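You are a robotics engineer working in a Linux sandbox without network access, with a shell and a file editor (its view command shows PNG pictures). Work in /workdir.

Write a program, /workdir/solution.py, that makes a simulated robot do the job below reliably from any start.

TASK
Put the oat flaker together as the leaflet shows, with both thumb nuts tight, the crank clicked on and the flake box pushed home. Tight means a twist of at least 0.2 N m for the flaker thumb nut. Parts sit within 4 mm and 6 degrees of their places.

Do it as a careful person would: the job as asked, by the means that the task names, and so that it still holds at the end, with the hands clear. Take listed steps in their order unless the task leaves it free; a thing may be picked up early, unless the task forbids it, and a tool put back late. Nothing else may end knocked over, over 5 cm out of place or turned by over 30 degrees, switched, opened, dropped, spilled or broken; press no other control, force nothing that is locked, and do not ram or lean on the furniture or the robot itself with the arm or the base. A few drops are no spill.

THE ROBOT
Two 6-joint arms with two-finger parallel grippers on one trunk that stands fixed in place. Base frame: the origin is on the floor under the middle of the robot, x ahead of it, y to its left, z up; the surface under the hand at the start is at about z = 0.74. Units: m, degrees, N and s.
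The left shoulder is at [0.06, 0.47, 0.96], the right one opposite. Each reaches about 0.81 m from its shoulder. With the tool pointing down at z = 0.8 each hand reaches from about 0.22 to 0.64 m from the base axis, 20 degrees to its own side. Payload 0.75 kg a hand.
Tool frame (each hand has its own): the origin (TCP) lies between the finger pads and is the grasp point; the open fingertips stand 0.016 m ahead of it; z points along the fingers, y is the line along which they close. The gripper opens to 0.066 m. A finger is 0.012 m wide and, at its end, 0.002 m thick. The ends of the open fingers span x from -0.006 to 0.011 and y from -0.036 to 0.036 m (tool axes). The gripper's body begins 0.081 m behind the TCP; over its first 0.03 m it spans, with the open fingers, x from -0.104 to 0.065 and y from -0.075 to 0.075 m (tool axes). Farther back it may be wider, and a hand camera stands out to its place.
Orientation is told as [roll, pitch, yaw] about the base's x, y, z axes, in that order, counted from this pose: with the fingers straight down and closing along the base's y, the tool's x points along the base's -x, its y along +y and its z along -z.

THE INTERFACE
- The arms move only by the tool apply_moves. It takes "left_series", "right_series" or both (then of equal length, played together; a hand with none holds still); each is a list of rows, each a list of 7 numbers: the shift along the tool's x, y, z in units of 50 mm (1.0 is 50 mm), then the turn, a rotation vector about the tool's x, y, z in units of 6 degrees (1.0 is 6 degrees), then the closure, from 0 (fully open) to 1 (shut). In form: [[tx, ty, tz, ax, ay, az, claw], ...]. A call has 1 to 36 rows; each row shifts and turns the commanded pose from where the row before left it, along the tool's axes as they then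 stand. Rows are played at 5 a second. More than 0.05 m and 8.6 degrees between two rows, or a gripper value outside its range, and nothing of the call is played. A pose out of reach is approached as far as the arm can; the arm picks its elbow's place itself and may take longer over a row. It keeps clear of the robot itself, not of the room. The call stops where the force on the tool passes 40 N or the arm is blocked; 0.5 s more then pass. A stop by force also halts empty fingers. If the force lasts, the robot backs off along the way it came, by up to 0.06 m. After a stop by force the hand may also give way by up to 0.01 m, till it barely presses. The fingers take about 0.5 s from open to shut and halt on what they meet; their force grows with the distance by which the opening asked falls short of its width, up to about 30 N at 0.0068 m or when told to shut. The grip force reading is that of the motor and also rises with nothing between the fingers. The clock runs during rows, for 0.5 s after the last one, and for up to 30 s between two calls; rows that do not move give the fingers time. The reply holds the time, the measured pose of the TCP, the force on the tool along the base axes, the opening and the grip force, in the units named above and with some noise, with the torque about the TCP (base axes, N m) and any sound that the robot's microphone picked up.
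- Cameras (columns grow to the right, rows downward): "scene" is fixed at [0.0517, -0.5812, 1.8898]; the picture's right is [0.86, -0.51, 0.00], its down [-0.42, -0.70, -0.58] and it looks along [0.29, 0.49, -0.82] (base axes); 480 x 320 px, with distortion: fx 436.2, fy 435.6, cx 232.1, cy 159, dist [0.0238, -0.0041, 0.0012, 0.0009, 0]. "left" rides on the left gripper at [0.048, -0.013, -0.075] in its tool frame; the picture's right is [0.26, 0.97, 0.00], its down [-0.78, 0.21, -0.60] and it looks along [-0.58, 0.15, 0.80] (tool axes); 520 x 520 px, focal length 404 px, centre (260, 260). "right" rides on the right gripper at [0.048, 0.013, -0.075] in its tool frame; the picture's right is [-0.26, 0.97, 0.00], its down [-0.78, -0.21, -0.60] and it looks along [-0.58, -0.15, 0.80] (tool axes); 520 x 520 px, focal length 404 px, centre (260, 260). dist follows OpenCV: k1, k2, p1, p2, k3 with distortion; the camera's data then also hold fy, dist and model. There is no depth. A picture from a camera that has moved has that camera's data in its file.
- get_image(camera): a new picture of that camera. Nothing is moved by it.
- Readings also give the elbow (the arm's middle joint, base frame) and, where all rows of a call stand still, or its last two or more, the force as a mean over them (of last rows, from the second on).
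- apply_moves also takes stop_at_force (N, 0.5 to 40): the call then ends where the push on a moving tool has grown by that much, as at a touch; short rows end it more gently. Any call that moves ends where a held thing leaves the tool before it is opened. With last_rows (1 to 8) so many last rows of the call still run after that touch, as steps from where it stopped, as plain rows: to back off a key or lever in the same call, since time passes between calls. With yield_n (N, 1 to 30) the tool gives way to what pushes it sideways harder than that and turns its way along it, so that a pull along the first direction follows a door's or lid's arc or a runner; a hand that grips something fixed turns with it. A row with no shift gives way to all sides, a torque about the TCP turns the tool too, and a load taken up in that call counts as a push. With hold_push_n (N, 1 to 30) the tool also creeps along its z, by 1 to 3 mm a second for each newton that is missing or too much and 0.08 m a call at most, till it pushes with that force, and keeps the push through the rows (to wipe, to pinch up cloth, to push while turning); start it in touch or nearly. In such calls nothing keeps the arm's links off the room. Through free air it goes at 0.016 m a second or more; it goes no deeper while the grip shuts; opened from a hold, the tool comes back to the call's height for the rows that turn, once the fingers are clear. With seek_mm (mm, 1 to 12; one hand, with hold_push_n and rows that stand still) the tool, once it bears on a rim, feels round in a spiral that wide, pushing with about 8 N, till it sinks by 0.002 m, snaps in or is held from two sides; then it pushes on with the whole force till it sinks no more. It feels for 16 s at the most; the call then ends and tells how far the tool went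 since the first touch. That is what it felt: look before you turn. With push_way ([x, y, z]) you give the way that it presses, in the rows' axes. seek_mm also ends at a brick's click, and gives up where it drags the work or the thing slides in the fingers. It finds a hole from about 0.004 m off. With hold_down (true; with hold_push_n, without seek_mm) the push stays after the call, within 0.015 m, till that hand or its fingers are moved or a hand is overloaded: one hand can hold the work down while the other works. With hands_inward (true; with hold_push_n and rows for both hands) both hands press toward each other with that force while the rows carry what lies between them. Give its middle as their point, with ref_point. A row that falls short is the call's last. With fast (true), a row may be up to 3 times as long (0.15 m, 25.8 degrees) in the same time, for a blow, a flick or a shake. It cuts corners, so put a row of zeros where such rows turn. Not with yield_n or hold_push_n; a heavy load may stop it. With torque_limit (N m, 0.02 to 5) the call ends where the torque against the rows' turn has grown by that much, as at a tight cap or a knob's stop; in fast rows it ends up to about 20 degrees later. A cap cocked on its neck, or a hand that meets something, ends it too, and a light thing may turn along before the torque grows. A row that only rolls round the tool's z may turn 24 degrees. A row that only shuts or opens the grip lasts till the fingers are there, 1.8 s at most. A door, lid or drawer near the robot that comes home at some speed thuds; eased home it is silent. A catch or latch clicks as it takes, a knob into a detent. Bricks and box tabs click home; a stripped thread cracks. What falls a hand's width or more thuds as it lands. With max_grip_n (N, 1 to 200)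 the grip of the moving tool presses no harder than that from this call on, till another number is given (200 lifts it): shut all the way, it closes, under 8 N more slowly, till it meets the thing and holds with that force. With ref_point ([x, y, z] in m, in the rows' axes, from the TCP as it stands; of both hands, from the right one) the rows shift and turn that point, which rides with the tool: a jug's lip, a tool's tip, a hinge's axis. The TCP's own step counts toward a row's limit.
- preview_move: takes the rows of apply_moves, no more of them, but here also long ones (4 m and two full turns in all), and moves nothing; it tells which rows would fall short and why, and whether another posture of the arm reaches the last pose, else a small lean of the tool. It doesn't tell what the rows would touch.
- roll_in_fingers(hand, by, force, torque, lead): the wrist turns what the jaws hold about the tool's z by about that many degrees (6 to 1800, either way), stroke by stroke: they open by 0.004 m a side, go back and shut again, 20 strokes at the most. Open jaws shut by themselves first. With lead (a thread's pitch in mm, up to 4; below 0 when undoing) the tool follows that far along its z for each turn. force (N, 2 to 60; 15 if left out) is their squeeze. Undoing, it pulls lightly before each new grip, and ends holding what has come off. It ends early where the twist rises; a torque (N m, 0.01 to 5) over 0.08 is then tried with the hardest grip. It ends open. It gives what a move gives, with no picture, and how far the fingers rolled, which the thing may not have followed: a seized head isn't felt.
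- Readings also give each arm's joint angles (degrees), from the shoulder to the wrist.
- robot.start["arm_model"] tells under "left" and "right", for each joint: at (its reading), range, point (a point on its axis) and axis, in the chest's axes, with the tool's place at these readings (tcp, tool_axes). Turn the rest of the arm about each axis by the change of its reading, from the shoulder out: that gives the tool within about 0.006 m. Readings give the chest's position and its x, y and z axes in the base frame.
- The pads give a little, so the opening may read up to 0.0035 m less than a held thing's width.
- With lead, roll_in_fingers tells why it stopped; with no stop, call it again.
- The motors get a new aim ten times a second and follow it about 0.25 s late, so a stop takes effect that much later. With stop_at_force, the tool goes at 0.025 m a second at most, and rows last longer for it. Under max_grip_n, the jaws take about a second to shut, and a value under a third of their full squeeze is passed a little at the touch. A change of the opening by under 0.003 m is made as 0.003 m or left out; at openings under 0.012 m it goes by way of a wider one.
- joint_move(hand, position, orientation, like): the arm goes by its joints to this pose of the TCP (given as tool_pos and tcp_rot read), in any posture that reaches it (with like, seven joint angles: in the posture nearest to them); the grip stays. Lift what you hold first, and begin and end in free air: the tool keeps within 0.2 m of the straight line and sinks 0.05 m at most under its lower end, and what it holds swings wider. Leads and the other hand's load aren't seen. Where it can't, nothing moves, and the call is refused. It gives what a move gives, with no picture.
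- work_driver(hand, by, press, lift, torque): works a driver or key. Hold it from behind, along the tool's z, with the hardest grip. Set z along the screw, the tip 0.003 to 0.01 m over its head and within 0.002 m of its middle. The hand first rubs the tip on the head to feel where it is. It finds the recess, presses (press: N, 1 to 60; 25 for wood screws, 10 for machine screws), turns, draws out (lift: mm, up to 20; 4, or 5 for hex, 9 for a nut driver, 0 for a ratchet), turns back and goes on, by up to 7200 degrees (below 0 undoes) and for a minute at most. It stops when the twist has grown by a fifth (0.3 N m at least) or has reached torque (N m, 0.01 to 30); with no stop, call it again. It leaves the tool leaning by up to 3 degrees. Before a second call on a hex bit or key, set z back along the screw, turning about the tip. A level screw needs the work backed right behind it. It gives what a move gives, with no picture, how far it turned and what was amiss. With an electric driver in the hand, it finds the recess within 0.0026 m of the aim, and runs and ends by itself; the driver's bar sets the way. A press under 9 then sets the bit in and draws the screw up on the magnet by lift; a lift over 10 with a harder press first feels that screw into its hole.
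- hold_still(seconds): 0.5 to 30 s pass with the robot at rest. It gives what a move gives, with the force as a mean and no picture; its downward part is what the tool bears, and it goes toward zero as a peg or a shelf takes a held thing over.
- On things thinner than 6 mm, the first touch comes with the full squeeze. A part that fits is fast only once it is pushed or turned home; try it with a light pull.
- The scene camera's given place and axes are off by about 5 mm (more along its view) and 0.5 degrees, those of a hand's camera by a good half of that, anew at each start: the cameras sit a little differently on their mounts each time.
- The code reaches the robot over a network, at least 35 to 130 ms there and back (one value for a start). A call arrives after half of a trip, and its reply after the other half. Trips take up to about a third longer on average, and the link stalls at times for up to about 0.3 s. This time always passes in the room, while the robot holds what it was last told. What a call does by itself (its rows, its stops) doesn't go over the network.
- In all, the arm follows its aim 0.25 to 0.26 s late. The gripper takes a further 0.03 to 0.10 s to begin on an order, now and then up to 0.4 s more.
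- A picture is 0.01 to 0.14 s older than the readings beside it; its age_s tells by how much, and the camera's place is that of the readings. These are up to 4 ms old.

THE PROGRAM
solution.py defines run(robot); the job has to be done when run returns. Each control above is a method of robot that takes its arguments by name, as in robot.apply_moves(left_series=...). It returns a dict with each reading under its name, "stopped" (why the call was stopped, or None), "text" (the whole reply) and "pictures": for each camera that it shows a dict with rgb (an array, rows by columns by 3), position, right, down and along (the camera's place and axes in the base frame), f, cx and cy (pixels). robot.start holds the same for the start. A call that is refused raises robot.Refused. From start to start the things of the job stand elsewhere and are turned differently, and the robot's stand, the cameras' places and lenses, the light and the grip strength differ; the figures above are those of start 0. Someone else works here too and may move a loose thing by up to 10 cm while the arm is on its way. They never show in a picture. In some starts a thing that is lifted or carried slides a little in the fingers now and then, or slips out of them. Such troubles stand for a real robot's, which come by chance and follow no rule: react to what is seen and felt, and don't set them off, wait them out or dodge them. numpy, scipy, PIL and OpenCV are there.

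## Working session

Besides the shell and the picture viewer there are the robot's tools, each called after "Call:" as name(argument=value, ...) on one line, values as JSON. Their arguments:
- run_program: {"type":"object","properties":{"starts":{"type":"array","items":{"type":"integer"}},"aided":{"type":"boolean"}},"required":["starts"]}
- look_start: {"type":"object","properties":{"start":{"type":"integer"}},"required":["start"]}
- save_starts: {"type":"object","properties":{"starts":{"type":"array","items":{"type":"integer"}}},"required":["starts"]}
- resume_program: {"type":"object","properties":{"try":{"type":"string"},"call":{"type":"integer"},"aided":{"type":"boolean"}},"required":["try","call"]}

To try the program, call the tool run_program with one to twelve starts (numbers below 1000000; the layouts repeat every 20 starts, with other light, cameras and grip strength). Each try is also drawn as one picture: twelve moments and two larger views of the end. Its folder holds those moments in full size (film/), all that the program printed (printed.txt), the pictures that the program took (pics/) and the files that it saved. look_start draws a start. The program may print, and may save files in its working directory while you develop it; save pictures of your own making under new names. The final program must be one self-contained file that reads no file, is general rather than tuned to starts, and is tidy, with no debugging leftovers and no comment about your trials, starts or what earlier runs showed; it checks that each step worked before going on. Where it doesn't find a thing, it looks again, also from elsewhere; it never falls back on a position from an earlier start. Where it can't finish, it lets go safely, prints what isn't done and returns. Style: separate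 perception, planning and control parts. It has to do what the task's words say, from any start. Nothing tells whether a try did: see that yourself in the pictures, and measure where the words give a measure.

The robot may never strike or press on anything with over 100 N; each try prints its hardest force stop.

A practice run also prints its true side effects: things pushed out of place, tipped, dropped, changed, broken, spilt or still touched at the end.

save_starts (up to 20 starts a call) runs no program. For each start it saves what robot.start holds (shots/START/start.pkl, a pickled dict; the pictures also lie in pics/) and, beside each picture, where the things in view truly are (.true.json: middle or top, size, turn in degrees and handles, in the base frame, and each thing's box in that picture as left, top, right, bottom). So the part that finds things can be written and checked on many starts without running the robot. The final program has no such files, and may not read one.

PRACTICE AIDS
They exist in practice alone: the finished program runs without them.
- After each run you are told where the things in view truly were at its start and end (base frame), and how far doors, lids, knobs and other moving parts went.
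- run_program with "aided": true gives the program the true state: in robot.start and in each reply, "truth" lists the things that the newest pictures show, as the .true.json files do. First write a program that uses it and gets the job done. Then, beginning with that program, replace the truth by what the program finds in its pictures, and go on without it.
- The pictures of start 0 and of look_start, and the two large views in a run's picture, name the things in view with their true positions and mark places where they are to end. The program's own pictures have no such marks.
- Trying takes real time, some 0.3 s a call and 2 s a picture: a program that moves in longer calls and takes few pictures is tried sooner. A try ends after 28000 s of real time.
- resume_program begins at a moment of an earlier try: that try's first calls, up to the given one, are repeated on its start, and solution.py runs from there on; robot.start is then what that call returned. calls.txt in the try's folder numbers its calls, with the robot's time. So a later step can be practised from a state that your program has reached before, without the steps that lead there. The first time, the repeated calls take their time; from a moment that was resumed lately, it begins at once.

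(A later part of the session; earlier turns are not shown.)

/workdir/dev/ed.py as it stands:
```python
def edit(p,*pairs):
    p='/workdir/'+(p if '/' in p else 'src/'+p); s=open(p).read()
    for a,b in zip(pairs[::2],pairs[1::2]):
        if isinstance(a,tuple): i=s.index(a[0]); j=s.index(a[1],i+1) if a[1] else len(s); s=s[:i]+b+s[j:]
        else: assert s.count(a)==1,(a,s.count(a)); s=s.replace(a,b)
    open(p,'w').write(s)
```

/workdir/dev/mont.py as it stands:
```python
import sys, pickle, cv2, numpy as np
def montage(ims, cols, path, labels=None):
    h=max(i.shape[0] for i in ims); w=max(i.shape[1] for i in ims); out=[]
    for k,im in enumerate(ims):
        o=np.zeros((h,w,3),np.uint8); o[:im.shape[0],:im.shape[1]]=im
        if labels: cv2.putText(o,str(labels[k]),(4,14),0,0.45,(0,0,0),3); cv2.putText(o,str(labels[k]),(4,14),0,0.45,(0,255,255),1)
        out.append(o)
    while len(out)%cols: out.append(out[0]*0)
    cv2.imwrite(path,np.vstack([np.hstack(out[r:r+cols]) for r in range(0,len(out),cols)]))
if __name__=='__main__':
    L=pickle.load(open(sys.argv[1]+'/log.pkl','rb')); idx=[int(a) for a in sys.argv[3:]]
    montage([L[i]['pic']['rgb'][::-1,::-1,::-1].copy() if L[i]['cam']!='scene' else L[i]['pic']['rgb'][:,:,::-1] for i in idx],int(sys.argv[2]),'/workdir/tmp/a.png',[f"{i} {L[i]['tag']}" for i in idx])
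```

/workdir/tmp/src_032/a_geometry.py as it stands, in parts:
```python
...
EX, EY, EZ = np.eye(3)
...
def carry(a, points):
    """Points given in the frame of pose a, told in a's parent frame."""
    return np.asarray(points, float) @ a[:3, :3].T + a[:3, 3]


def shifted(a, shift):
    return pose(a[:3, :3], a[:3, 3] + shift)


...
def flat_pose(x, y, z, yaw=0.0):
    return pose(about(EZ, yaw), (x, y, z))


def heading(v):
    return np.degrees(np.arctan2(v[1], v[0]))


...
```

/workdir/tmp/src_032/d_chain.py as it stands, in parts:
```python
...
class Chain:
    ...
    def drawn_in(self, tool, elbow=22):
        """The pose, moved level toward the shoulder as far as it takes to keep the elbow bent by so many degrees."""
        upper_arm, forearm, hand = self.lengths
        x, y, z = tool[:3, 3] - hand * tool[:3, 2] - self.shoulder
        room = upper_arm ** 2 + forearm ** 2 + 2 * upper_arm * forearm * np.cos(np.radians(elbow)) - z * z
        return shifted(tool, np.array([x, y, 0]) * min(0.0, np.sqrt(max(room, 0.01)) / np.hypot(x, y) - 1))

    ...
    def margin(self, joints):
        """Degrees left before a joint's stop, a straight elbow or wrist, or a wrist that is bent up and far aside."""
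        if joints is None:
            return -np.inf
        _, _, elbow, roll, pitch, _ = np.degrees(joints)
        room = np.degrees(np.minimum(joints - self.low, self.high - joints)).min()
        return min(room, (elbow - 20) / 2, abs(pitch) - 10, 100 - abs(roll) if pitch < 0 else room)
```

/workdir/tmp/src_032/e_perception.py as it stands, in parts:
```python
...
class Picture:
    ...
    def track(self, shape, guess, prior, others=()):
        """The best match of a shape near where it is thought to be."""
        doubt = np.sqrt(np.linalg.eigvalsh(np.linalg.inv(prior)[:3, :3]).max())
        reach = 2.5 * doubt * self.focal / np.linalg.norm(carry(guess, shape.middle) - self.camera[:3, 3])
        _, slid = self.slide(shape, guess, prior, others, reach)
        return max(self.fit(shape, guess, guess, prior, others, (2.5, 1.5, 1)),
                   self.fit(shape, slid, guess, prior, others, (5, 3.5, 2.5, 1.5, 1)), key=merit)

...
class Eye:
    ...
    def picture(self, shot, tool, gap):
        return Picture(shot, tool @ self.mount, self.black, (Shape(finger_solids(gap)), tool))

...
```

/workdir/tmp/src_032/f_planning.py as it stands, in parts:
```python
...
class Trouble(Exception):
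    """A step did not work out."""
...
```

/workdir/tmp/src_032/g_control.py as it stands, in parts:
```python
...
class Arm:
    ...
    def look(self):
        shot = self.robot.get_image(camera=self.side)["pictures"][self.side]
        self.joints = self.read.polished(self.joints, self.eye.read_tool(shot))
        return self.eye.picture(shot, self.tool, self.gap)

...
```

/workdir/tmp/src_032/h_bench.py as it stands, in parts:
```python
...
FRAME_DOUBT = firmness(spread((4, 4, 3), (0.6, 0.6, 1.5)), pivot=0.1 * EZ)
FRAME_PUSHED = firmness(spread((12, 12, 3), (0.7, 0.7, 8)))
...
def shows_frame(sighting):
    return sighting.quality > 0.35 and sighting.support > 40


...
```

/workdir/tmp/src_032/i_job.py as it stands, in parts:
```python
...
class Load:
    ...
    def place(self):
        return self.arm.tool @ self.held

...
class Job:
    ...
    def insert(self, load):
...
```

```bash
cd /workdir && cat src/h_bench.py
```

```text
# ======================================================================================
# Keeping track of the bench
# ======================================================================================

TABLE_HEIGHT = 0.74
FRAME_VIEWS = [(30, 0, 0.3), (75, -20, 0.26), (50, 20, 0.32), (0, -25, 0.26), (-35, 5, 0.3), (10, 20, 0.34)]
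FRAME_SPOTS = [(0.5, 0.05), (0.5, -0.05), (0.5, 0.2), (0.5, -0.2), (0.38, 0.05), (0.62, -0.05)]
PART_SPOTS = [(0.52, 0.27), (0.45, 0.42), (0.42, 0.2), (0.64, 0.2), (0.62, 0.42), (0.56, 0.04), (0.45, 0.58)]
FRAME_DOUBT = firmness(spread((4, 4, 3), (0.6, 0.6, 1.5)), pivot=0.1 * EZ)
FRAME_PUSHED = firmness(spread((12, 12, 3), (0.7, 0.7, 8)))

Loose = namedtuple("Loose", "kind place merit eye sure", defaults=[np.zeros(3), False])


def on_table(points):
    return (points[..., 0] > 0.15) & (points[..., 0] < 0.8) & (np.abs(points[..., 1]) < 0.75)


def shows_frame(sighting):
    return sighting.quality > 0.35 and sighting.support > 40


def middle(part):
    return carry(part.place, part.kind.shape.middle)


def confirms(part, earlier):
    """Whether a part shows at the same spot from elsewhere, as a drawing of it on the leaflet would not."""
    return (part.kind is earlier.kind and np.linalg.norm(middle(part) - middle(earlier)) < 7 * MM
            and (earlier.sure or np.linalg.norm(part.eye - earlier.eye) > 0.04))


class Bench:
    """What is known of the things on the table, and the looks that keep it up to date."""

    def __init__(self, arms):
        self.arms = self.left, self.right = arms
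        self.frame, self.table, self.readings, self.stand = None, None, [], 0
        self.flaker, self.fitted, self.loose, self.found, self.dropped = FRAME, [], [], [], set()

    @property
    def missing(self):
        """The kinds of parts that are still to be fitted, by their shapes."""
        return {step.kind.shape: step.kind for step in LEAFLET[len(self.fitted):]}

    def note_fitted(self, shape, seat):
        self.fitted.append((shape, seat))
        self.flaker = joined([(FRAME, SAME), *self.fitted], "flaker")
        self.loose = [part for part in self.loose if part.kind.shape in self.missing]

    def arm_for(self, kind):
        return self.left if kind.side == "left" else self.right

    def other(self, arm):
        return self.right if arm is self.left else self.left

    @property
    def safe_height(self):
        return TABLE_HEIGHT + self.flaker.corners[:, 2].max() + 0.06

    @property
    def floor(self):
        """The height at which loose parts rest, on a tray or about as well on the table."""
        return self.frame[2, 3] + 3 * MM

    def park(self, arm):
        rest = pose(leaning(0, 0), (0.33, 0.9 * arm.chain.shoulder[1], self.safe_height + 0.04))
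        if np.linalg.norm(arm.tool[:3, 3] - rest[:3, 3]) > 0.08:
            arm.travel(rest, self.safe_height)

    def look_at(self, arm, point, distance, yaw=0.0, tilt=0.0):
        """A picture of a point; the yaw counts outward from the direction in which the arm reaches for it."""
        yaw = yaw * np.sign(arm.chain.shoulder[1]) + heading(point - arm.chain.shoulder)
        arm.travel(viewpoint(arm, point, distance, yaw, tilt, self.safe_height), self.safe_height)
        return arm.look()

    def watch(self, arm, point, bodies):
        """Posts a camera low beside the work, clear of the given bodies."""
        tool = viewpoint(arm, point, 0.27, heading(point - arm.chain.shoulder), 25, TABLE_HEIGHT + 0.14, bodies)
        arm.travel(tool, self.safe_height)

    def find_mounts(self):
        for arm in self.arms:
            shots = [arm.robot.start["pictures"][arm.side]]
            arm.travel(pose(leaning(0, 0), (0.4, 0.7 * arm.chain.shoulder[1], 1.03)), self.safe_height)
            shots.append(arm.look().shot)
            self.park(arm)
            arm.eye.find_mount(shots + [arm.look().shot], arm.gap)

    def find_frame(self):
        """Looks about for the frame; gives the arm that saw it."""
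        lies = [flat_pose(0, 0, TABLE_HEIGHT, yaw) for yaw in range(-72, 73, 12)]
        for x, y in FRAME_SPOTS:
            arm = self.left if y > 0 else self.right
            self.park(self.other(arm))
            picture = self.look_at(arm, np.array([x, y, TABLE_HEIGHT + 0.05]), 0.38, 35, -5)
            found = picture.search(self.flaker, lies, firmness(spread((50, 50, 20), (4, 4, 10))), on_table)
            if found and found[0].quality > 0.45 and found[0].support > 80:
                self.frame, self.stand = found[0].place, self.stand + 1
                return arm
        raise Trouble("the frame was not found")

    def study_frame(self, arm, views):
        """Sights the frame from several sides and calibrates the arm on it; gives the joints and pictures."""
        self.park(self.other(arm))
        taken = []
        for yaw, tilt, distance in views:
            picture = self.look_at(arm, carry(self.frame, (0, 0, 0.06)), distance, yaw, tilt)
            taken.append((arm.joints, picture.shot))
            known = sum(reading.arm is arm for reading in self.readings)
            sighting = picture.track(self.flaker, self.frame, firmness(spread(20, 4) if known < 3 else spread(10, 2)))
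            if sighting.quality > 0.45 and sighting.support > 80:
                self.readings.append(Reading(arm, arm.joints, picture.camera, sighting, self.stand))
                chains, places = calibrate(self.arms, self.readings, TABLE_HEIGHT)
                self.frame = places[self.stand]
                for each in self.arms:
                    each.chain = chains[each]
        return taken

    def map_table(self, arm, taken):
        for yaw in (20, 70):
            shot = self.look_at(arm, carry(self.frame, (-0.14, -0.4 * self.frame[1, 3], 0)), 0.4, yaw, -30).shot
            taken.append((arm.joints, shot))
        pictures = [arm.eye.picture(shot, arm.chain.tool(joints), FULL_GAP) for joints, shot in taken]
        self.table = TableMap(pictures, FRAME, self.frame)

    def sight_frame(self, picture, others=(), prior=FRAME_DOUBT):
        """The frame's pose as this picture has it, which also makes up for what is left of the arm's errors."""
        sighting = picture.track(self.flaker, self.frame, prior, others)
        if not shows_frame(sighting):
            raise Trouble("the frame is not where it was")
        top = carry(sighting.place, 0.1 * EZ)
        self.frame = flat_pose(*top[:2], self.frame[2, 3], heading(sighting.place[:, 0]))
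        return sighting.place

    def frame_is_near(self, arm):
        """Whether the frame still stands about where it stood."""
        self.park(self.other(arm))
        picture = self.look_at(arm, carry(self.frame, (0, 0, 0.08)), 0.3, 20)
        sighting = picture.track(self.flaker, self.frame, FRAME_PUSHED)
        if sighting.quality > 0.42:
            self.sight_frame(picture, prior=FRAME_PUSHED)
        return sighting.quality > 0.42

    def sight_part(self, picture, shape, guesses, doubt, others=()):
        """Sightings of a part that lies near one of some places on the frame and of the frame, if both show."""
        hiding = [(shape, self.frame @ guesses[0])] if len(guesses) == 1 else []
        frame = picture.track(self.flaker, self.frame, FRAME_DOUBT, [*hiding, *others])
        if not shows_frame(frame):
            return None
        others, prior = [(self.flaker, frame.place), *others], firmness(doubt)
        guesses = sorted((frame.place @ guess for guess in guesses),
                         key=lambda guess: -picture.slide(shape, guess, prior, others, 8)[0])
        part = max((picture.track(shape, guess, prior, others) for guess in guesses[:3]), key=merit)
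        if part.quality > 0.35 and part.support > 20 and picture.colour_lead(shape, part.place, others) > -0.05:
            return part, frame
        return None

    def inspect(self, step, distances, at_hand):
        """Where on the frame a part is that should be one of these distances before its seat; None if it is not seen.

        A hand that has just left the part looks from where it is. What seems amiss gets a look from elsewhere.
        """
        kind, arm, place = step.kind, at_hand or self.arm_for(step.kind), None
        guesses = [before_seat(step, distance) @ twin for distance in distances
                   for twin in (kind.twins if kind is CRANK else [SAME])]
        for yaw in (None, 0, 40) if at_hand else (0, 40):
            if yaw is None:
                views = [(arm.look(), ()), (self.other(arm).look(), [(hand(FULL_GAP), arm.tool)])]
            else:
                self.park(self.other(arm))
                views = [(self.look_at(arm, carry(self.frame @ step.seat, kind.shape.middle), 0.22, yaw, 10), ())]
            pairs = [self.sight_part(picture, kind.shape, guesses, spread(4, 5), others) for picture, others in views]
            pairs = [pair for pair in pairs if pair]
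            if pairs:
                first = inverse(pairs[0][1].place) @ pairs[0][0].place
                guess = min(guesses, key=lambda each: np.linalg.norm(difference(each, first) / spread(1, 1)))
                place = inverse(self.frame) @ nudged(self.frame @ guess, joint_step(pairs, guess, firmness(spread(4, 5))))
                print('inspect', kind.shape.name, yaw, np.round(difference(place, guess) / spread(1, 1), 1), np.round(difference(guess, step.seat) / spread(1, 1)))  #DBG
                if is_within(step, place, distances[0]):
                    break
        return place

    def resting(self, kind, shift, yaw):
        """The prior for a loose part within so many mm and degrees: flat on its floor, unless it may have tumbled."""
        rise, tilt = (4, 5) if kind.shape in self.dropped else (2.2, 0.5)
        return firmness(spread((shift, shift, rise), (tilt, tilt, yaw)))

    def survey(self, picture, kinds):
        """Notes the loose parts that a picture shows. Gives them, and the doubtful matches."""
        flaker, found, doubtful = [(self.flaker, self.frame)], [], []
        covered = picture.silhouette(flaker)

        def allowed(points):
            return on_table(points) & (sample(covered, picture.pixels(points)) == 0)

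        for kind in kinds:
            sightings, anywhere = [], self.resting(kind, 50, 10)
            for fall in [np.eye(3), *(kind.falls if kind.shape in self.dropped else ())]:
                sightings += picture.search(kind.shape, lies(kind, self.floor, fall), anywhere, allowed, flaker)
            for part in [part for part in self.loose if part.kind is kind]:
                sightings.append(picture.track(kind.shape, part.place, self.resting(kind, 5, 5), flaker))
                if sightings[-1].quality < 0.4 and picture.shown_share(kind.shape, part.place, flaker) > 0.7:
                    self.forget(part)
            for sighting in [each for each in sightings if on_table(each.place[:3, 3])]:
                part = Loose(kind, sighting.place, merit(sighting), picture.camera[:3, 3], False)
                if picture.convinces(kind, sighting, anywhere, flaker):
                    sure = sighting.quality > 0.5 and any(confirms(part, earlier) for earlier in self.loose)
                    found.append(part._replace(sure=sure))
                elif sighting.quality > 0.45:
                    doubtful.append(part)
        known, self.loose = self.loose, []
        for part in sorted(found, key=lambda part: -part.merit) + known:
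            if self.vacant(part):
                self.loose.append(part)
        print('loose', [(p.kind.shape.name, np.round(p.place[:3, 3] * 1000).astype(int).tolist()) for p in self.loose if any(p is f for f in found)])  #DBG
        return [part for part in self.loose if any(part is new for new in found)], list(filter(self.vacant, doubtful))

    def vacant(self, part):
        return all(np.linalg.norm(middle(part) - middle(other)) > 0.024 for other in self.loose)

    def find(self, kind):
        """Looks for a loose part, first where it was last seen and then all over the table."""
        first = 1 if kind.side == "left" else -1
        last = [middle(part)[:2] for part in self.loose if part.kind is kind]
        spots = [(x, y * side) for side in (first, -first) for x, y in PART_SPOTS]
        if last:
            spots = last + sorted(spots, key=lambda spot: np.linalg.norm(spot - last[0]))
        for yaw, (x, y) in itertools.product((15, -45), spots):
            for more_yaw, distance in ((0, 0.34), (-30, 0.27), (20, 0.3)):
                arm = self.left if y + 0.1 * first > 0 else self.right
                kinds = [each for each in self.missing.values() if each is kind or each.side == arm.side]
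                self.park(self.other(arm))
                point = np.array([max(x, 0.3), y, TABLE_HEIGHT + 0.02])
                picture = self.look_at(arm, point, distance, yaw + more_yaw, -10)
                found, doubtful = ([part for part in parts if part.kind is kind] for parts in self.survey(picture, kinds))
                if found and found[0].sure:
                    self.found.append(found[0])
                    return found[0]
                if not found + doubtful:
                    break
                x, y, _ = middle((found + doubtful)[0])
        self.dropped.add(kind.shape)
        raise Trouble(f"the {kind.shape.name} was not found")

    def follow_part(self, picture, part, place, doubt):
        """Where a picture shows a loose part that was within some millimetres and degrees of a place."""
        sighting = picture.track(part.kind.shape, place, self.resting(part.kind, doubt, doubt), self.around(part))
        if sighting.quality < 0.35:
            raise Trouble(f"the {part.kind.shape.name} is no longer where it was")
        return sighting.place

    def note_dropped(self, kind, point):
        """Has the search for a part begin under where it was lost, and allow for its having fallen over."""
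        self.dropped.add(kind.shape)
        self.loose.insert(0, Loose(kind, shifted(lies(kind, self.floor)[0], point * (1, 1, 0)), 0.0))

    def spots_for(self, part):
        """Spots where parts about as large have stood level, so that there is flat room for this one."""
        return [middle(other) for other in self.found
                if other.kind.shape.radius > 0.7 * part.kind.shape.radius and other.place[2, 2] > 0.999]

    def forget(self, part):
        self.loose = [other for other in self.loose if other is not part]

    def around(self, part):
        """The bodies that a hand must keep clear of at a loose part."""
        return [(self.flaker, self.frame)] + [(other.kind.shape, other.place) for other in self.loose if other is not part]
```

```bash
cd /workdir && cat src/i_job.py
```

```text
# ======================================================================================
# The job
# ======================================================================================

TRIES = 6
MOST_NUT_TURNS = 11
BRACE_POINT, HUB_BACK, KNOB_END = np.array([(-15.6, 46.1, 70), (0, -26, 0), (-71.5, 0, 27.7)]) * MM
WANTED_TWIST, LEAST_TWIST = 0.42, 0.34  # As read, in N m; the joints' friction accounts for up to 0.1 of it.


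class Load:
    """A part in a hand, and the frame as that hand has to aim for it."""

    def __init__(self, step, plan, place, frame):
        self.arm, self.step, self.shape, self.plan, self.frame = plan.arm, step, step.kind.shape, plan, frame
        self.origin, self.way = place, frame[:3, :3] @ step.way
        self.held = inverse(self.arm.tool) @ place
        self.held[1, 3] = inverse(plan.grip.tool)[1, 3]

    @property
    def place(self):
        return self.arm.tool @ self.held

    def tool_at(self, distance):
        """The tool pose that brings the part this far before its seat."""
        return self.frame @ before_seat(self.step, distance) @ self.plan.twin @ inverse(self.held)

    @property
    def distance(self):
        return (carry(self.frame, self.step.seat[:3, 3]) - self.place[:3, 3]) @ self.way

    @property
    def is_held(self):
        return self.arm.claw == 1 and self.arm.gap > 0.6 * MM and abs(self.arm.gap - self.plan.grip.width) < 4 * MM

    def check(self):
        if not self.is_held:
            raise Trouble(f"the {self.shape.name} is not in the fingers")

    def feel_way_in(self):
        """Works a part that has stalled off the rim of its fit. Tells whether it went on."""
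        before = self.distance
        if self.way[2] < -0.5:
            self.arm.seek(self.way)
        else:
            self.arm.wriggle(self.tool_at(before - MM), self.way)
        return self.distance < before - 2 * MM

    def back_out(self):
        """Draws the part out of its fit, if it is in there."""
        clear = self.step.entry + 0.012
        if np.linalg.norm(self.place[:3, 3] - carry(self.frame, self.step.seat[:3, 3])) < clear:
            self.arm.glide(shifted(self.arm.tool, -self.way * (clear - self.distance)), 0.004, free=False)

    def sight(self, picture, others=()):
        """Measures anew how the part lies in the fingers."""
        self.check()
        tool = self.arm.tool
        prior = firmness(spread((3, 0.5, 3), (1.5, 6, 1.5)), tool, carry(tool, PINCH) - self.place[:3, 3])
        sighting = picture.track(self.shape, self.place, prior, others)
        if sighting.quality > 0.3:
            self.held = inverse(tool) @ sighting.place
        print('  held', difference(self.held, inverse(self.plan.grip.tool)) / spread(1, 1), 'gap', self.arm.gap)  #DBG
        if np.linalg.norm(turn_vector(self.held @ self.plan.grip.tool)) > np.radians(14):
            raise Trouble(f"the {self.shape.name} has turned in the fingers")
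        return sighting

    def tell(self, tag):  #DBG
        print(' ', tag, np.round(difference(inverse(self.frame) @ self.place, self.step.seat @ self.plan.twin) / spread(1, 1), 1), self.arm.force)  #DBG


class Job:
    def __init__(self, robot):
        self.arms = self.left, self.right = Arm(robot, "left"), Arm(robot, "right")
        self.robot, self.bench = robot, Bench(self.arms)
        self.load, self.rest, self.part_at_frame = None, None, False

    @property
    def clicked(self):
        return any(arm.heard_snap for arm in self.arms)

    def assemble(self):
        self.persist(lambda again: self.bench.find_mounts())
        self.persist(lambda again: self.set_up_frame())
        for step in LEAFLET:
            self.persist(lambda again: self.fit(step, again))

    def persist(self, action):
        """Does something, and after a mishap clears the hands and does it again."""
        for attempt in range(TRIES):
            try:
                if attempt:
                    self.clear_hands()
                return action(attempt > 0)
            except (Trouble, self.robot.Refused) as trouble:
                print(f"Mishap: {trouble}.")
                reason = str(trouble)
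        raise Trouble(reason)

    def clear_hands(self):
        """Puts back what a hand still holds and takes both hands away from the work."""
        load = self.load
        if load and load.step.kind is CRANK and self.clicked:
            load = None
        if load and load.is_held:
            load.back_out()
            self.set_down(min((self.rest @ twin for twin in load.step.kind.twins),
                              key=lambda place: np.linalg.norm(difference(place, load.origin)[3:])))
        elif load:
            self.bench.note_dropped(load.step.kind, carry(load.place, load.shape.middle))
        self.load = None
        for arm in self.arms:
            if arm.claw > 0 and arm.tool[2, 3] < self.bench.safe_height - 0.02:
                arm.relax()
                arm.let_go()
            arm.open()
        for arm in sorted(self.arms, key=lambda each: -each.tool[2, 3]):
            self.bench.park(arm)

    def set_up_frame(self):
        """Finds the frame, calibrates the arms on it and draws it to where both hands reach it."""
        bench = self.bench
        arm = bench.find_frame()
        bench.map_table(arm, bench.study_frame(arm, FRAME_VIEWS))
        spot = work_spot(bench.frame, bench.table, [each.chain.shoulder for each in self.arms])
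        for _ in range(3):
            if np.linalg.norm(spot[:3, 3] - bench.frame[:3, 3]) > 0.02:
                self.pull_frame(arm, shifted(bench.frame, spot[:3, 3] - bench.frame[:3, 3]))
        bench.study_frame(arm, FRAME_VIEWS[1:4])
        bench.study_frame(bench.other(arm), FRAME_VIEWS)

    def pull_frame(self, arm, spot):
        bench = self.bench
        grip = plan_pull(arm, bench.frame, spot)
        print('pull', bench.frame[:3, 3] * 1000, spot[:3, 3] * 1000, grip.tool[:3, 3] * 1000, grip.tool[:3, 2])  #DBG
        shift = spot[:3, 3] - bench.frame[:3, 3]
        arm.travel(withdrawn(bench.frame @ grip.tool, 0.06), bench.safe_height, spot @ grip.tool)
        hold = bench.sight_frame(arm.look()) @ grip.tool
        arm.open(opening(grip))
        arm.glide(hold, 0.012)
        arm.settle(hold, 2 * MM, tries=2)
        arm.shut()
        if abs(arm.gap - grip.width) < 4 * MM:
            bench.frame, bench.stand = shifted(bench.frame, arm.drag(shift) * (1, 1, 0)), bench.stand + 1
        arm.let_go(22 * MM)
        bench.sight_frame(arm.look(), prior=FRAME_PUSHED)

    def fit(self, step, again):
        """Puts the part of a step in its place. After a mishap it goes on from where the part has got to."""
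        bench, kind, place, arm = self.bench, step.kind, None, None
        loose_fit = step.free if kind in (NUT, CRANK, BOX) else 0.0
        if again and not bench.frame_is_near(bench.arm_for(kind)):
            self.set_up_frame()
        if self.part_at_frame:
            place = bench.inspect(step, (loose_fit, 0.0, step.entry), None)
        if place is None:
            arm = self.set_in(self.pick(step))
        elif not is_within(step, place, loose_fit):
            arm = self.set_in(self.pick(step, Loose(kind, bench.frame @ place, 0.0)))
        if kind is NUT:
            arm = self.screw_down(step)
        elif kind is BOX:
            arm = self.push_home(step)
        elif kind is CRANK and not self.clicked:
            arm = self.press_hub(step)
        place = bench.inspect(step, (0.0,), arm)
        if place is None or not is_within(step, place, 0.0):
            raise Trouble(f"the {kind.shape.name} is not in its place")
        bench.note_fitted(kind.shape, place if kind is CRANK else step.seat)
        self.part_at_frame = False

    def pick(self, step, askew=None):
        """Lifts the part of a step off the table, laying it anew first if need be, or off the frame if askew there."""
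        bench, kind = self.bench, step.kind
        for _ in range(4):
            part = askew or bench.find(kind)
            self.rest = self.rest if askew else part.place
            plan = self.plan_for(step, part)
            self.grasp(step, part, plan, -bench.frame[:3, :3] @ step.way if askew else EZ)
            if plan.rest is None:
                return self.load
            self.set_down(plan.rest)
        raise Trouble(f"the {kind.shape.name} does not come to lie handily")

    def plan_for(self, step, part):
        bench, first = self.bench, self.bench.arm_for(step.kind)
        for arm in first, bench.other(first):
            plan = Handling(arm, step, bench.around(part), bench.frame, bench.fitted).plan(part.place, bench.spots_for(part))
            if plan is not NO_PLAN:
                _a = part.place @ plan.grip.tool; _b = (bench.frame @ step.seat @ plan.twin if plan.rest is None else plan.rest) @ plan.grip.tool; print(f'plan {step.kind.shape.name} cost {plan.cost:.0f} width {plan.grip.width * 1000:.0f} gap {plan.gap * 1000:.0f} pick z', _a[:3, 2], f'x{heading(_a[:3, 0]):.0f} m{arm.margin(_a):.0f} put z', _b[:3, 2], f'x{heading(_b[:3, 0]):.0f} m{arm.margin(_b):.0f}', '' if plan.rest is None else f'RELAY {np.round(plan.rest[:3, 3] * 1000)} {heading(plan.rest[:, 0]):.0f}')  #DBG
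                return plan
        raise Trouble(f"no way to hold the {step.kind.shape.name} was found")

    def grasp(self, step, part, plan, way_out):
        """Closes in on a part, looking twice on the way, grips it and draws it clear."""
        bench, arm, place = self.bench, plan.arm, part.place
        bench.park(bench.other(arm))
        arm.open(plan.gap)
        arm.travel(withdrawn(place @ plan.grip.tool, 0.07), bench.safe_height, place @ plan.grip.tool)
        place = bench.follow_part(arm.look(), part, place, 5)
        arm.glide(withdrawn(place @ plan.grip.tool, 0.035), 0.008)
        place = bench.follow_part(arm.look(), part, place, 2)
        arm.approach(place @ plan.grip.tool)
        print('  at grip', difference(arm.tool, place @ plan.grip.tool) / spread(1, 1))  #DBG
        arm.shut()
        bench.forget(part)
        self.load = Load(step, plan, place, bench.frame)
        self.left.heard_snap = self.right.heard_snap = False
        self.load.check()
        arm.glide(shifted(arm.tool, 0.05 * way_out), 0.01)
        self.load.sight(arm.look())

    def set_down(self, place):
        """Lowers the held part until its lowest point is where it would rest in this place, and lets go."""
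        load, tool = self.load, place @ self.load.plan.grip.tool
        wanted, lowest = (carry(where, load.shape.corners)[:, 2].min() for where in (place, tool @ load.held))
        tool = shifted(tool, (wanted - lowest) * EZ)
        load.arm.travel(shifted(tool, 0.03 * EZ), self.bench.safe_height + 0.04, tool)
        load.arm.glide(tool, 0.004, free=False)
        self.bench.loose.insert(0, Loose(load.step.kind, place, 0.0))
        self.load, self.part_at_frame = None, False
        load.arm.let_go()

    def set_in(self, load):
        """Brings a part into its fit and lets go of it. Gives the arm."""
        self.part_at_frame = True
        self.bring(load)
        self.insert(load)
        if load.step.kind is CRANK and load.arm is self.right:
            self.click_on(load.place[:3, 3])
        self.load = None
        load.arm.let_go()
        return load.arm

    def bring(self, load):
        """Carries a part to the frame, with the other hand's camera posted to watch."""
        bench, arm = self.bench, load.arm
        goal = shifted(load.tool_at(0), load.frame[:3, :3] @ load.step.wait)
        hands = [(hand(FULL_GAP), tool) for tool in (goal, load.tool_at(0), raised(goal, bench.safe_height + 0.03))]
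        bench.watch(bench.other(arm), carry(load.frame, load.step.seat[:3, 3]), hands)
        hanging = goal[2, 3] - carry(goal @ load.held, load.shape.corners)[:, 2].min()
        arm.travel(goal, bench.safe_height + hanging - 0.02, load.tool_at(load.step.free))

    def gauge(self, load, doubt):
        """Measures with both hands' cameras where the frame stands to the held part. Tells whether it could."""
        bench, arm, pairs = self.bench, load.arm, []
        picture = arm.look()
        part = load.sight(picture, [(bench.flaker, load.frame)])
        pairs.append((part, picture.track(bench.flaker, load.frame, FRAME_DOUBT, [(load.shape, load.place)])))
        picture = bench.other(arm).look()
        fingers = Shape(hand_solids(arm.gap))
        frame = picture.track(bench.flaker, load.frame, FRAME_DOUBT, [(load.shape, load.place), (fingers, arm.tool)])
        seen = frame.place @ inverse(load.frame)
        others = [(bench.flaker, frame.place), (fingers, seen @ arm.tool)]
        pairs.append((picture.track(load.shape, seen @ load.place, firmness(doubt), others), frame))
        pairs = [(part, frame) for part, frame in pairs if part.quality > 0.3 and shows_frame(frame)]
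        if pairs:
            step = joint_step(pairs, inverse(load.frame) @ load.place, firmness(doubt))
            load.frame = load.place @ inverse(nudged(load.place, step)) @ load.frame
        load.tell('gauged' if pairs else 'UNSEEN')  #DBG
        return bool(pairs)

    def line_up(self, load):
        arm, hover = load.arm, load.step.entry + 6 * MM
        if not self.gauge(load, spread(3, 1)):
            raise Trouble(f"the {load.shape.name} could not be seen at the frame")
        arm.glide(load.tool_at(hover + 2 * MM), 0.006)
        self.gauge(load, spread(1, 0.4))
        arm.settle(load.tool_at(hover), 0.7 * MM, load.held[:3, 3], load.way, tries=4)
        load.tell('lined up')  #DBG

    def advance(self, load, distance):
        """Moves a part along its way in, till it stalls or is this far before its seat. Tells whether it got there."""
        before = np.inf
        while distance + 0.5 * MM < load.distance < before - 0.7 * MM:
            before = load.distance
            load.arm.glide(load.tool_at(max(before - 7 * MM, distance - 1.5 * MM)), 0.002, free=False)
            load.tell('advance')  #DBG
        return load.distance < distance + 2.5 * MM

    def insert(self, load):
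        arm, step = load.arm, load.step
        for _ in range(5):
            self.line_up(load)
            while not self.advance(load, step.free) and load.feel_way_in():
                load.sight(arm.look(), [(self.bench.flaker, load.frame)])
                load.tell('sought')  #DBG
            self.gauge(load, spread(1.5, 0.5))
            if load.distance < step.free + 3 * MM:
                return
            load.back_out()
        raise Trouble(f"the {load.shape.name} does not go in")

    def set_against(self, arm, point, way, distance, hiding=()):
        """Puts the shut fingertips this far before a point of the flaker. Gives the tool pose that touches it."""
        bench = self.bench
        touch = plan_touch(arm, bench.frame, point, way, [(bench.flaker, bench.frame)])
        print('touch', touch[:3, 2])  #DBG
        arm.travel(bench.frame @ shifted(touch, -way * (distance + 0.015)), bench.safe_height, bench.frame @ touch)
        frame = bench.sight_frame(arm.look(), hiding)
        arm.shut()
        arm.glide(frame @ shifted(touch, -way * distance), 0.004, free=False)
        return frame @ touch

    def click_on(self, hub):
        """Presses on the crank with the right hand until it snaps, while the left one holds the frame against it."""
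        left, right, way = self.left, self.right, self.bench.frame[:3, 1]
        if self.clicked:
            return
        self.set_against(left, BRACE_POINT, -EY, -2 * MM)
        bracing, pressing, start = left.joints, right.joints, right.tool[:3, 3]
        for force in np.arange(4, 27, 2):
            left.bear(bracing, -max(3, force - 4) * way, carry(left.tool, FINGERTIP))
            right.bear(pressing, force * way, hub)
            print('  press', force, left.force, right.force, (right.tool[:3, 3] - start) * 1000)  #DBG
            if self.clicked or np.linalg.norm(right.tool[:3, 3] - start) > 0.015:
                break
        for share in (0.5, 0):
            right.bear(pressing, share * force * way, hub)
            left.bear(bracing, -share * force * way, carry(left.tool, FINGERTIP))
        right.relax()
        left.let_go()

    def press_hub(self, step):
        """Presses a crank that hangs loose on its axle with the fingertips. Gives the arm."""
        touch = self.set_against(self.right, carry(step.seat, HUB_BACK), EY, 0.0)
        self.click_on(carry(touch, FINGERTIP))
        self.right.let_go()
        if not self.clicked:
            raise Trouble("the crank does not click on")
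        return self.right

    def push_home(self, step):
        """Pushes the flake box in by its knob. Gives the arm."""
        arm, way = self.bench.arm_for(step.kind), self.bench.frame[:3, 0]
        box = step.kind.shape, self.bench.frame @ before_seat(step, step.free)
        touch = self.set_against(arm, carry(step.seat, KNOB_END), EX, step.free + 12 * MM, [box])
        arm.shove(shifted(touch, 7 * MM * way), way, 6)
        arm.relax()
        arm.let_go()
        return arm

    def screw_down(self, step):
        """Runs a nut down its stud, stroke by stroke, and tightens it. Gives the arm."""
        bench, height, bears = self.bench, step.free, False
        nut = carry(bench.frame, step.seat[:3, 3] + height * EZ)
        arm, tilt, swing = plan_strokes(self.arms, nut)
        print('strokes', arm.side, tilt, swing)  #DBG
        bench.park(bench.other(arm))
        arm.open(NUT_OPENING)
        arm.travel(withdrawn(stroke_pose(arm, nut, tilt, swing), 0.03), bench.safe_height)
        for stroke in range(MOST_NUT_TURNS * 180 // swing):
            if bears or stroke < 2 or stroke % 4 == 0:
                pair = bench.sight_part(arm.look(), NUT.shape, [before_seat(step, height)], spread((1, 1, 2), 0.5))
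                if not pair:
                    raise Trouble("the thumb nut is not seen on its stud")
                nut, height = pair[0].place[:3, 3], (inverse(pair[1].place) @ pair[0].place - step.seat)[2, 3]
                print('  nut', stroke, round(height * 1000, 1), arm.force)  #DBG
            poses = [stroke_pose(arm, nut, tilt, angle) for angle in np.linspace(swing, -swing, 2 + swing // 4)]
            if not stroke:
                arm.glide(poses[0], 0.006)
            arm.settle(poses[0], 1.5 * MM, PINCH, tries=2)
            arm.shut()
            if not bears or height > 4 * MM:
                bears = not arm.follow([arm.joints_for(tool) for tool in poses[1:]], free=False, torque_limit=0.2)
            elif self.tighten(arm, nut):
                arm.open(NUT_OPENING)
                arm.relax()
                arm.glide(withdrawn(arm.tool, 0.05), 0.01)
                arm.open()
                return arm
            else:
                bears = False
            arm.open(NUT_OPENING)
            if bears:
                arm.jump(arm.aim)
            reached = min(range(len(poses)), key=lambda at: np.linalg.norm(difference(poses[at], arm.tool)[3:]))
            arm.follow([arm.joints_for(tool) for tool in poses[reached::-1]])
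        raise Trouble("a thumb nut does not get tight")

    def tighten(self, arm, nut):
        """Turns a seated nut on by small steps until the twist is well over what is asked. Tells whether it got so."""
        start, most = arm.tool, 0.0
        for angle in np.arange(2.5, 41, 2.5):
            swing = pose(None, nut) @ flat_pose(0, 0, 0, -angle) @ pose(None, -nut)
            arm.play([arm.joints_for(swing @ start) - arm.lags.mean(0)])
            most = max(most, (arm.moment + np.cross(arm.tool[:3, 3] - nut, arm.force))[2])
            print('  twist', angle, round(most, 2), arm.moment, arm.force)  #DBG
            if most > WANTED_TWIST:
                break
        return most > LEAST_TWIST


def run(robot):
    job = Job(robot)
    try:
        job.assemble()
        print("The oat flaker is put together.")
    except Trouble as trouble:
        missing = [step.kind.shape.name for step in LEAFLET[len(job.bench.fitted):]]
        print(f"Gave up, as {trouble}. Not fitted: {', '.join(missing)}.")
    try:
        job.persist(lambda again: job.clear_hands())
    except Trouble as trouble:
        print(f"The hands could not be taken clear, as {trouble}.")
```

```bash
cd /workdir && rm -rf tmp/src_032 && cp -r src tmp/src_032 && cat dev/debug.py dev/ex20.py dev/res.py dev/lib.py && ls -d */ && ls runs 2>/dev/null | tail -10
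```

```text
# ---- development only ----
import pickle, os, time, traceback
np.set_printoptions(precision=2,suppress=True,linewidth=220)
_LOG=open('trace.txt','w'); _PICS=[]; _CALLS=[]; _print=print; _JOB=[]
def print(*a):
    _print(f'[{_BASE+len(_CALLS)}]',*a,file=_LOG,flush=True)
    if str(a[0]).startswith(('Mishap','The ','Gave')): _print(f'[{_BASE+len(_CALLS)}]',*a)
class _Rec:
    def __init__(s,r): s._r=r; s.start=r.start; s.Refused=r.Refused
    def __getattr__(s,name):
        def call(**kw):
            try: r=getattr(s._r,name)(**kw)
            except s.Refused as e: print('REFUSED',name,e); raise
            _CALLS.append((name,kw,{k:v for k,v in r.items() if k!='pictures'}))
            extra=[l for l in r.get('text','').split('\n') if l and not l.startswith(('t:','left_','right_','chest','left joints','right joints','stops so far'))]
            if extra and name!='get_image': print('  >>',name,' / '.join(extra)[:400])
            return r
        return call
def _overlay(pic,items):
    im=(255*(pic.rgb[:,:,::-1]/255.)**.75).astype('uint8').copy()
    for i,(sh,T,oth) in enumerate(items):
        S=pic.usable(pic.outline(sh,T,[*oth,*pic.fingers],5))
        for u in S.pixels: cv2.circle(im,tuple(np.round(u*16).astype(int)),10,[(0,0,255),(255,0,0),(0,255,0),(255,0,255)][i%4],-1,cv2.LINE_AA,4)
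    return im[::-1,::-1]
def _name(shape):
    return getattr(shape,'name',None) or f'shape{len(shape.solids)}'
_look=Arm.look
def _dlook(self):
    p=_look(self); p.n=len(_PICS); p.items=[]
    _PICS.append(dict(shot=p.shot,side=self.side,joints=self.joints,tool=self.tool,gap=self.gap,mount=self.eye.mount,black=self.eye.black,offsets=self.chain.offsets,shoulder=self.chain.shoulder,call=_BASE+len(_CALLS),truth=_CALLS[-1][2].get('truth'),fits=[]))
    return p
Arm.look=_dlook
def _note(pic,kind,shape,guess,prior,others,s):
    if not hasattr(pic,'n'): return
    _PICS[pic.n]['fits'].append(dict(kind=kind,name=_name(shape),recipe=shape.recipe,guess=guess,prior=prior,others=[(o.recipe,T) for o,T in others],result=tuple(s) if s else None))
    if not s: print(f'  pic{pic.n} {kind} {_name(shape)} none'); return
    d=difference(s.place,guess)/spread(1,1) if kind=='track' else ''
    print(f'  pic{pic.n} {kind} {_name(shape)} q{s.quality:.2f} s{s.support:.0f} at',np.round(s.place[:3,3]*1000,1),f'{heading(s.place[:,0]):.1f}',np.round(d,1) if kind=='track' else '')
    pic.items.append((shape,s.place,others)); os.makedirs('ov',exist_ok=True); cv2.imwrite(f'ov/{pic.n}.jpg',_overlay(pic,pic.items))
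_track=Picture.track; _search=Picture.search
def _dtrack(self,shape,guess,prior,others=()):
    s=_track(self,shape,guess,prior,others); _note(self,'track',shape,guess,prior,others,s); return s
def _dsearch(self,shape,lies,prior,allowed,others=()):
    r=_search(self,shape,lies,prior,allowed,others); _note(self,'search',shape,lies,prior,others,r[0] if r else None); return r
Picture.track=_dtrack; Picture.search=_dsearch
import io
_RESUME=None; _BASE=0
def _consts():
    d={k:v for k,v in globals().items() if isinstance(v,(Shape,Kind)) or (isinstance(v,type) and v.__module__==Shape.__module__)}
    d.update({f'{k}.shape':v.shape for k,v in list(d.items()) if isinstance(v,Kind)}); d.update({f'step{i}':s for i,s in enumerate(LEAFLET)})
    return d
def _save(obj,tag):
    ids={id(v):k for k,v in _consts().items()}
    class P(pickle.Pickler):
        def persistent_id(s,o): return 'robot' if isinstance(o,_Rec) else ids.get(id(o))
    with open(f'ck_{_BASE+len(_CALLS)}.pkl','wb') as f: P(f).dump(obj)
    print('CHECKPOINT',tag)
def _restore(data,robot):
    c=_consts(); c['robot']=robot
    class U(pickle.Unpickler):
        def persistent_load(s,k): return c[k]
    return U(io.BytesIO(data)).load()
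_fit=Job.fit; _pick=Job.pick; _PENDING=[]
def _dfit(self,step,*a):
    if not _PENDING and not a[0]: _save((self,None),'fit '+step.kind.shape.name)
    return _fit(self,step,*a)
def _dpick(self,step,*a):
    if _PENDING: return _PENDING.pop()
    load=_pick(self,step,*a); _save((self,load),'holding'); return load
Job.fit=_dfit; Job.pick=_dpick
_run0=run
def _run(robot):
    if not _RESUME: return _run0(robot)
    job,load=_restore(_RESUME,robot)
    if load: _PENDING.append(load)
    for o,d in [(job,dict(robot=robot,load=load,rest=None,part_at_frame=False)),(job.bench,dict(stand=1,dropped=set()))]+[(a,dict(heard_snap=False)) for a in job.arms]:
        for k,v in d.items(): o.__dict__.setdefault(k,v)
    r=robot.hold_still(seconds=0.5)
    for a in job.arms:
        old=a.tool; a.note(r); print('resume drift',difference(a.tool,old)/spread(1,1),a.gap)
    if 'experiment' in globals(): return experiment(job,load)
    Job.__init__=lambda s,r: s.__dict__.update(job.__dict__)
    def rest(self):
        for step in LEAFLET[len(self.bench.fitted):]: self.persist(lambda again: self.fit(step, again))
    Job.assemble=rest
    _run0(robot)
def run(robot):
    t=time.time()
    try: _run(_Rec(robot))
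    except Exception: print(traceback.format_exc()); _print(traceback.format_exc().splitlines()[-1])
    finally:
        _print(f'real {time.time()-t:.0f}s cpu {time.process_time():.0f}s pics {len(_PICS)}')
        for p in _PICS: p['shot']={**p['shot'],'rgb':cv2.imencode('.png',p['shot']['rgb'])[1]}
        pickle.dump(dict(start=robot.start,pics=_PICS,calls=_CALLS),open('log.pkl','wb'))
# dev only: lets parts fall after the lift, tipped, to exercise the recovery code
_grasp=Job.grasp; _DONE=set(); _RNG=[]
def _dgrasp(self,step,part,plan,way):
    _grasp(self,step,part,plan,way)
    if not _RNG: _RNG.append(np.random.default_rng(int(abs(sum(self.robot.start['left_joint angles']))*10+abs(self.robot.start['left_ft_force'][0])*1000)))
    i=len(self.bench.fitted); rng=_RNG[0]
    if i in _DONE: return
    _DONE.add(i)
    if rng.random()>[.25,.25,.4,.4,.3,.4,.4,.7,.7,.7][i]: return
    arm=self.load.arm; c=carry(self.load.place,step.kind.shape.middle)
    for _ in range(50):
        a=rng.uniform(0,6.28); t=rng.uniform(25,50) if step.kind in (BLOCK,NUT,HOPPER) else rng.uniform(5,20)
        tool=pose(None,c)@pose(about(np.array([np.cos(a),np.sin(a),0]),t))@pose(None,-c)@arm.tool
        if arm.margin(tool)>3 and arm.bend_for(tool)==arm.bend and tool[2,2]<-.6 and clearance(hand(FULL_GAP),tool,self.bench.around(None)+[TRUNK])>.01:
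            arm.glide(tool,.01); break
    print('Mishap (test drop)',step.kind.shape.name,round(t))
    arm.open()
    raise Trouble('test drop')
Job.grasp=_dgrasp
import sys,glob
sys.path.insert(0,'/workdir'); from build import source
f=glob.glob(f'/workdir/runs/{sys.argv[1]}/ck_{sys.argv[2]}.pkl')[0]
import base64,zlib
s=source(False,[f'/workdir/dev/{a}.py' for a in sys.argv[3:]]+['/workdir/dev/debug.py'])
s+=f"\nimport base64,zlib\n_BASE={sys.argv[2]}; _RESUME=zlib.decompress(base64.b64decode({base64.b64encode(zlib.compress(open(f,'rb').read()))!r}))\n"
open('/workdir/solution.py','w').write(s); print(len(s))
import os; os.environ['OPENBLAS_NUM_THREADS']='1'
import sys,pickle,json,time,glob
for _f in sorted(glob.glob('/workdir/src/*.py')): exec(compile(open(_f).read(),_f,'exec'))
from mont import montage
np.set_printoptions(precision=2,suppress=True,linewidth=200)
def overlay(pic,items,k=1.0):
    im=cv2.resize((255*(pic.rgb[:,:,::-1]/255.)**.75).astype('uint8'),None,fx=k,fy=k,interpolation=cv2.INTER_CUBIC if k>1 else cv2.INTER_AREA)
    for i,(sh,T) in enumerate(items):
        S=pic.usable(pic.outline(sh,T,items[:i]+items[i+1:]+pic.fingers,4/k))
        for u,w in zip(S.pixels,S.weights): cv2.circle(im,tuple(np.round(((u+.5)*k-.5)*16).astype(int)),10,(0,0,255) if w==1 else (255,0,0),-1,cv2.LINE_AA,4)
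    return im[::-1,::-1].copy()
def load(run):
    L=pickle.load(open(glob.glob(f'/workdir/runs/{run}/log.pkl')[0],'rb'))
    for p in L['pics']: p['shot']['rgb']=cv2.imdecode(p['shot']['rgb'],1)
    return L
def read_tool(r,s): return pose(Rotation.from_euler("xyz", r[s+"_tcp_rot"], degrees=True).as_matrix() @ TOOL_DOWN,r[s+'_tool_pos'])
def picture(p): return Picture(p['shot'],p['tool']@p['mount'],p['black'],(Shape(finger_solids(p['gap'])),p['tool']))
def commanded(L,s):
    C=None
    for i,(n,kw,r) in enumerate(L['calls']):
        if n=='joint_move' and kw['hand']==s: C=pose(Rotation.from_euler("xyz",kw['orientation'],degrees=True).as_matrix()@TOOL_DOWN,kw['position'])
        elif n=='apply_moves' and s+'_series' in kw and C is not None:
            for row in kw[s+'_series']: C=C@pose(turn(np.radians(row[3:6])*6),np.array(row[:3])*.05)
        else: continue
        yield i+1,C,r
        if r['stopped']: C=read_tool(r,s)
def fits(run,name,kind='track'):
    L=load(run)
    for n,p in enumerate(L['pics']):
        for f in p['fits']:
            if f['name']==name and f['kind']==kind and f['result'] and f['result'][3]>0: yield n,p,f,[(Shape(r),T) for r,T in f['others']]
dev/
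pics/
runs/
shots/
src/
start0/
tmp/
031_start41
031_start44
032_start24
032_start27
032_start29
032_start30
032_start31
032_start35
032_start36
032_start37
```

```bash
cd /workdir && cat > /tmp/e1.py <<'EOF'
import sys; sys.path.insert(0,'/workdir')
from dev.ed import edit
edit('d_chain.py',
'''        """The pose, moved level toward the shoulder as far as it takes to keep the elbow bent by so many degrees."""''',
'''        """The pose, moved level as far as it takes to keep the elbow bent by so many degrees, but not folded up."""''',
'''        return shifted(tool, np.array([x, y, 0]) * min(0.0, np.sqrt(max(room, 0.01)) / np.hypot(x, y) - 1))''',
'''        radius = np.hypot(x, y)
        return shifted(tool, np.array([x, y, 0]) * (np.clip(radius, 0.1, np.sqrt(max(room, 0.01))) / radius - 1))''',
'''        """Degrees left before a joint's stop, a straight elbow or wrist, or a wrist that is bent up and far aside."""''',
'''        """Degrees left before a stop, a straight or folded elbow, or a wrist that is straight or bent up and aside."""''',
'''(elbow - 20) / 2, abs(pitch)''','''(elbow - 20) / 2, 162 - elbow, abs(pitch)''')
edit('h_bench.py',
'''        """The frame's pose as this picture has it, which also makes up for what is left of the arm's errors."""
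        sighting = picture.track(self.flaker, self.frame, prior, others)
        if not shows_frame(sighting):
            raise Trouble("the frame is not where it was")
        top = carry(sighting.place, 0.1 * EZ)
        self.frame = flat_pose(*top[:2], self.frame[2, 3], heading(sighting.place[:, 0]))
        return sighting.place
''','''        """The frame's pose as this picture has it, which also makes up for what is left of the arm's errors."""
        sighting = picture.track(self.flaker, self.frame, prior, others)
        if not shows_frame(sighting):
            raise Trouble("the frame is not where it was")
        self.note_frame(sighting.place)
        return sighting.place
''',
'''    def sight_frame(self, picture''','''    def note_frame(self, place):
        self.frame = flat_pose(*carry(place, 0.1 * EZ)[:2], self.frame[2, 3], heading(place[:, 0]))

    def sight_frame(self, picture''',
'''            self.sight_frame(picture, prior=FRAME_PUSHED)
''','''            self.note_frame(sighting.place)
''',
'''            return part, frame
        return None''','''            self.note_frame(frame.place)
            return part, frame
        return None''',
'''    def sight_frame(self, picture, others=(), prior=FRAME_DOUBT):''','''    def sight_frame(self, picture, prior=FRAME_DOUBT):''',
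'''        sighting = picture.track(self.flaker, self.frame, prior, others)
        if not shows''','''        sighting = picture.track(self.flaker, self.frame, prior)
        if not shows''')
edit('i_job.py',
'''        frame = bench.sight_frame(arm.look(), hiding)
''','''        sighting = arm.look().track(bench.flaker, bench.frame, FRAME_DOUBT, hiding)
        frame = sighting.place if shows_frame(sighting) else bench.frame
''',
'TRIES = 6','TRIES = 8')
EOF
python /tmp/e1.py; for r in 35 36 29 27; do echo == $r; grep -E "CHECKPOINT|Mishap|Gave" runs/032_start$r/trace.txt | cut -c1-110 | tr '\n' ';' ; echo; done
```

```text
== 35
[76] CHECKPOINT fit short roller;[96] Mishap (test drop) short roller 20;[97] Mishap: test drop.;[122] CHECKPOINT holding;[143] CHECKPOINT fit long roller;[163] CHECKPOINT holding;[193] CHECKPOINT fit bearing block;[206] Mishap: the bearing block is no longer where it was.;[236] Mishap (test drop) bearing block 46;[237] Mishap: test drop.;[260] CHECKPOINT holding;[287] CHECKPOINT fit bearing block;[373] Mishap: the bearing block is not in the fingers.;[400] CHECKPOINT holding;[425] CHECKPOINT fit cover;[447] CHECKPOINT holding;[469] CHECKPOINT fit thumb nut;[487] Mishap (test drop) thumb nut 30;[488] Mishap: test drop.;[509] CHECKPOINT holding;[606] CHECKPOINT fit thumb nut;[611] Mishap: no way to hold the thumb nut was found.;[618] Mishap: no way to hold the thumb nut was found.;[625] Mishap: no way to hold the thumb nut was found.;[632] Mishap: no way to hold the thumb nut was found.;[639] Mishap: no way to hold the thumb nut was found.;[646] Mishap: no way to hold the thumb nut was found.;[646] Gave up, as no way to hold the thumb nut was found. Not fitted: thumb nut, hopper, crank, flake box.;
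== 36
[72] CHECKPOINT fit short roller;[90] Mishap (test drop) short roller 11;[91] Mishap: test drop.;[118] CHECKPOINT holding;[145] CHECKPOINT fit long roller;[163] CHECKPOINT holding;[190] CHECKPOINT fit bearing block;[215] Mishap (test drop) bearing block 28;[216] Mishap: test drop.;[232] Mishap: no way to hold the bearing block was found.;[241] Mishap: no way to hold the bearing block was found.;[250] Mishap: no way to hold the bearing block was found.;[277] Mishap: the bearing block is no longer where it was.;[295] Mishap: the bearing block is no longer where it was.;[295] Gave up, as the bearing block is no longer where it was. Not fitted: bearing block, bearing block, cover;
== 29
[81] CHECKPOINT fit short roller;[157] Mishap (test drop) short roller 13;[158] Mishap: test drop.;[183] CHECKPOINT holding;[207] CHECKPOINT fit long roller;[224] CHECKPOINT holding;[253] CHECKPOINT fit bearing block;[271] CHECKPOINT holding;[293] CHECKPOINT fit bearing block;[311] Mishap (test drop) bearing block 29;[312] Mishap: test drop.;[377] Mishap: the bearing block is no longer where it was.;[395] Mishap: the bearing block is no longer where it was.;[409] Mishap: the bearing block is no longer where it was.;[435] CHECKPOINT holding;[455] CHECKPOINT fit cover;[474] Mishap (test drop) cover 9;[475] Mishap: test drop.;[496] CHECKPOINT holding;[535] CHECKPOINT fit thumb nut;[553] Mishap (test drop) thumb nut 40;[554] Mishap: test drop.;[576] CHECKPOINT holding;[693] CHECKPOINT fit thumb nut;[717] Mishap (test drop) thumb nut 42;[718] Mishap: test drop.;[745] CHECKPOINT holding;[896] CHECKPOINT fit hopper;[921] Mishap (test drop) hopper 39;[922] Mishap: test drop.;[934] Mishap: no way to hold the hopper was found.;[941] Mishap: no way to hold the hopper was found.;[948] Mishap: no way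 to hold the hopper was found.;[955] Mishap: no way to hold the hopper was found.;[962] Mishap: no way to hold the hopper was found.;[962] Gave up, as no way to hold the hopper was found. Not fitted: hopper, crank, flake box.;
== 27
[80] CHECKPOINT fit short roller;[99] CHECKPOINT holding;[124] CHECKPOINT fit long roller;[142] CHECKPOINT holding;[164] CHECKPOINT fit bearing block;[190] Mishap (test drop) bearing block 31;[191] Mishap: test drop.;[243] CHECKPOINT holding;[267] CHECKPOINT fit bearing block;[291] Mishap: the bearing block is no longer where it was.;[309] Mishap: the bearing block is no longer where it was.;[325] Mishap: the bearing block is no longer where it was.;[343] Mishap: the bearing block is no longer where it was.;[346] Mishap: the left arm was held up on its way.;[349] Mishap: the left arm was held up on its way.;[349] Gave up, as the left arm was held up on its way. Not fitted: bearing block, cover, thumb nut, thumb nut,;[352] Mishap: the left arm was held up on its way.;[356] Mishap: the left arm was held up on its way.;[360] Mishap: the left arm was held up on its way.;[364] Mishap: the left arm was held up on its way.;[368] Mishap: the left arm was held up on its way.;[372] Mishap: the left arm was held up on its way.;
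```

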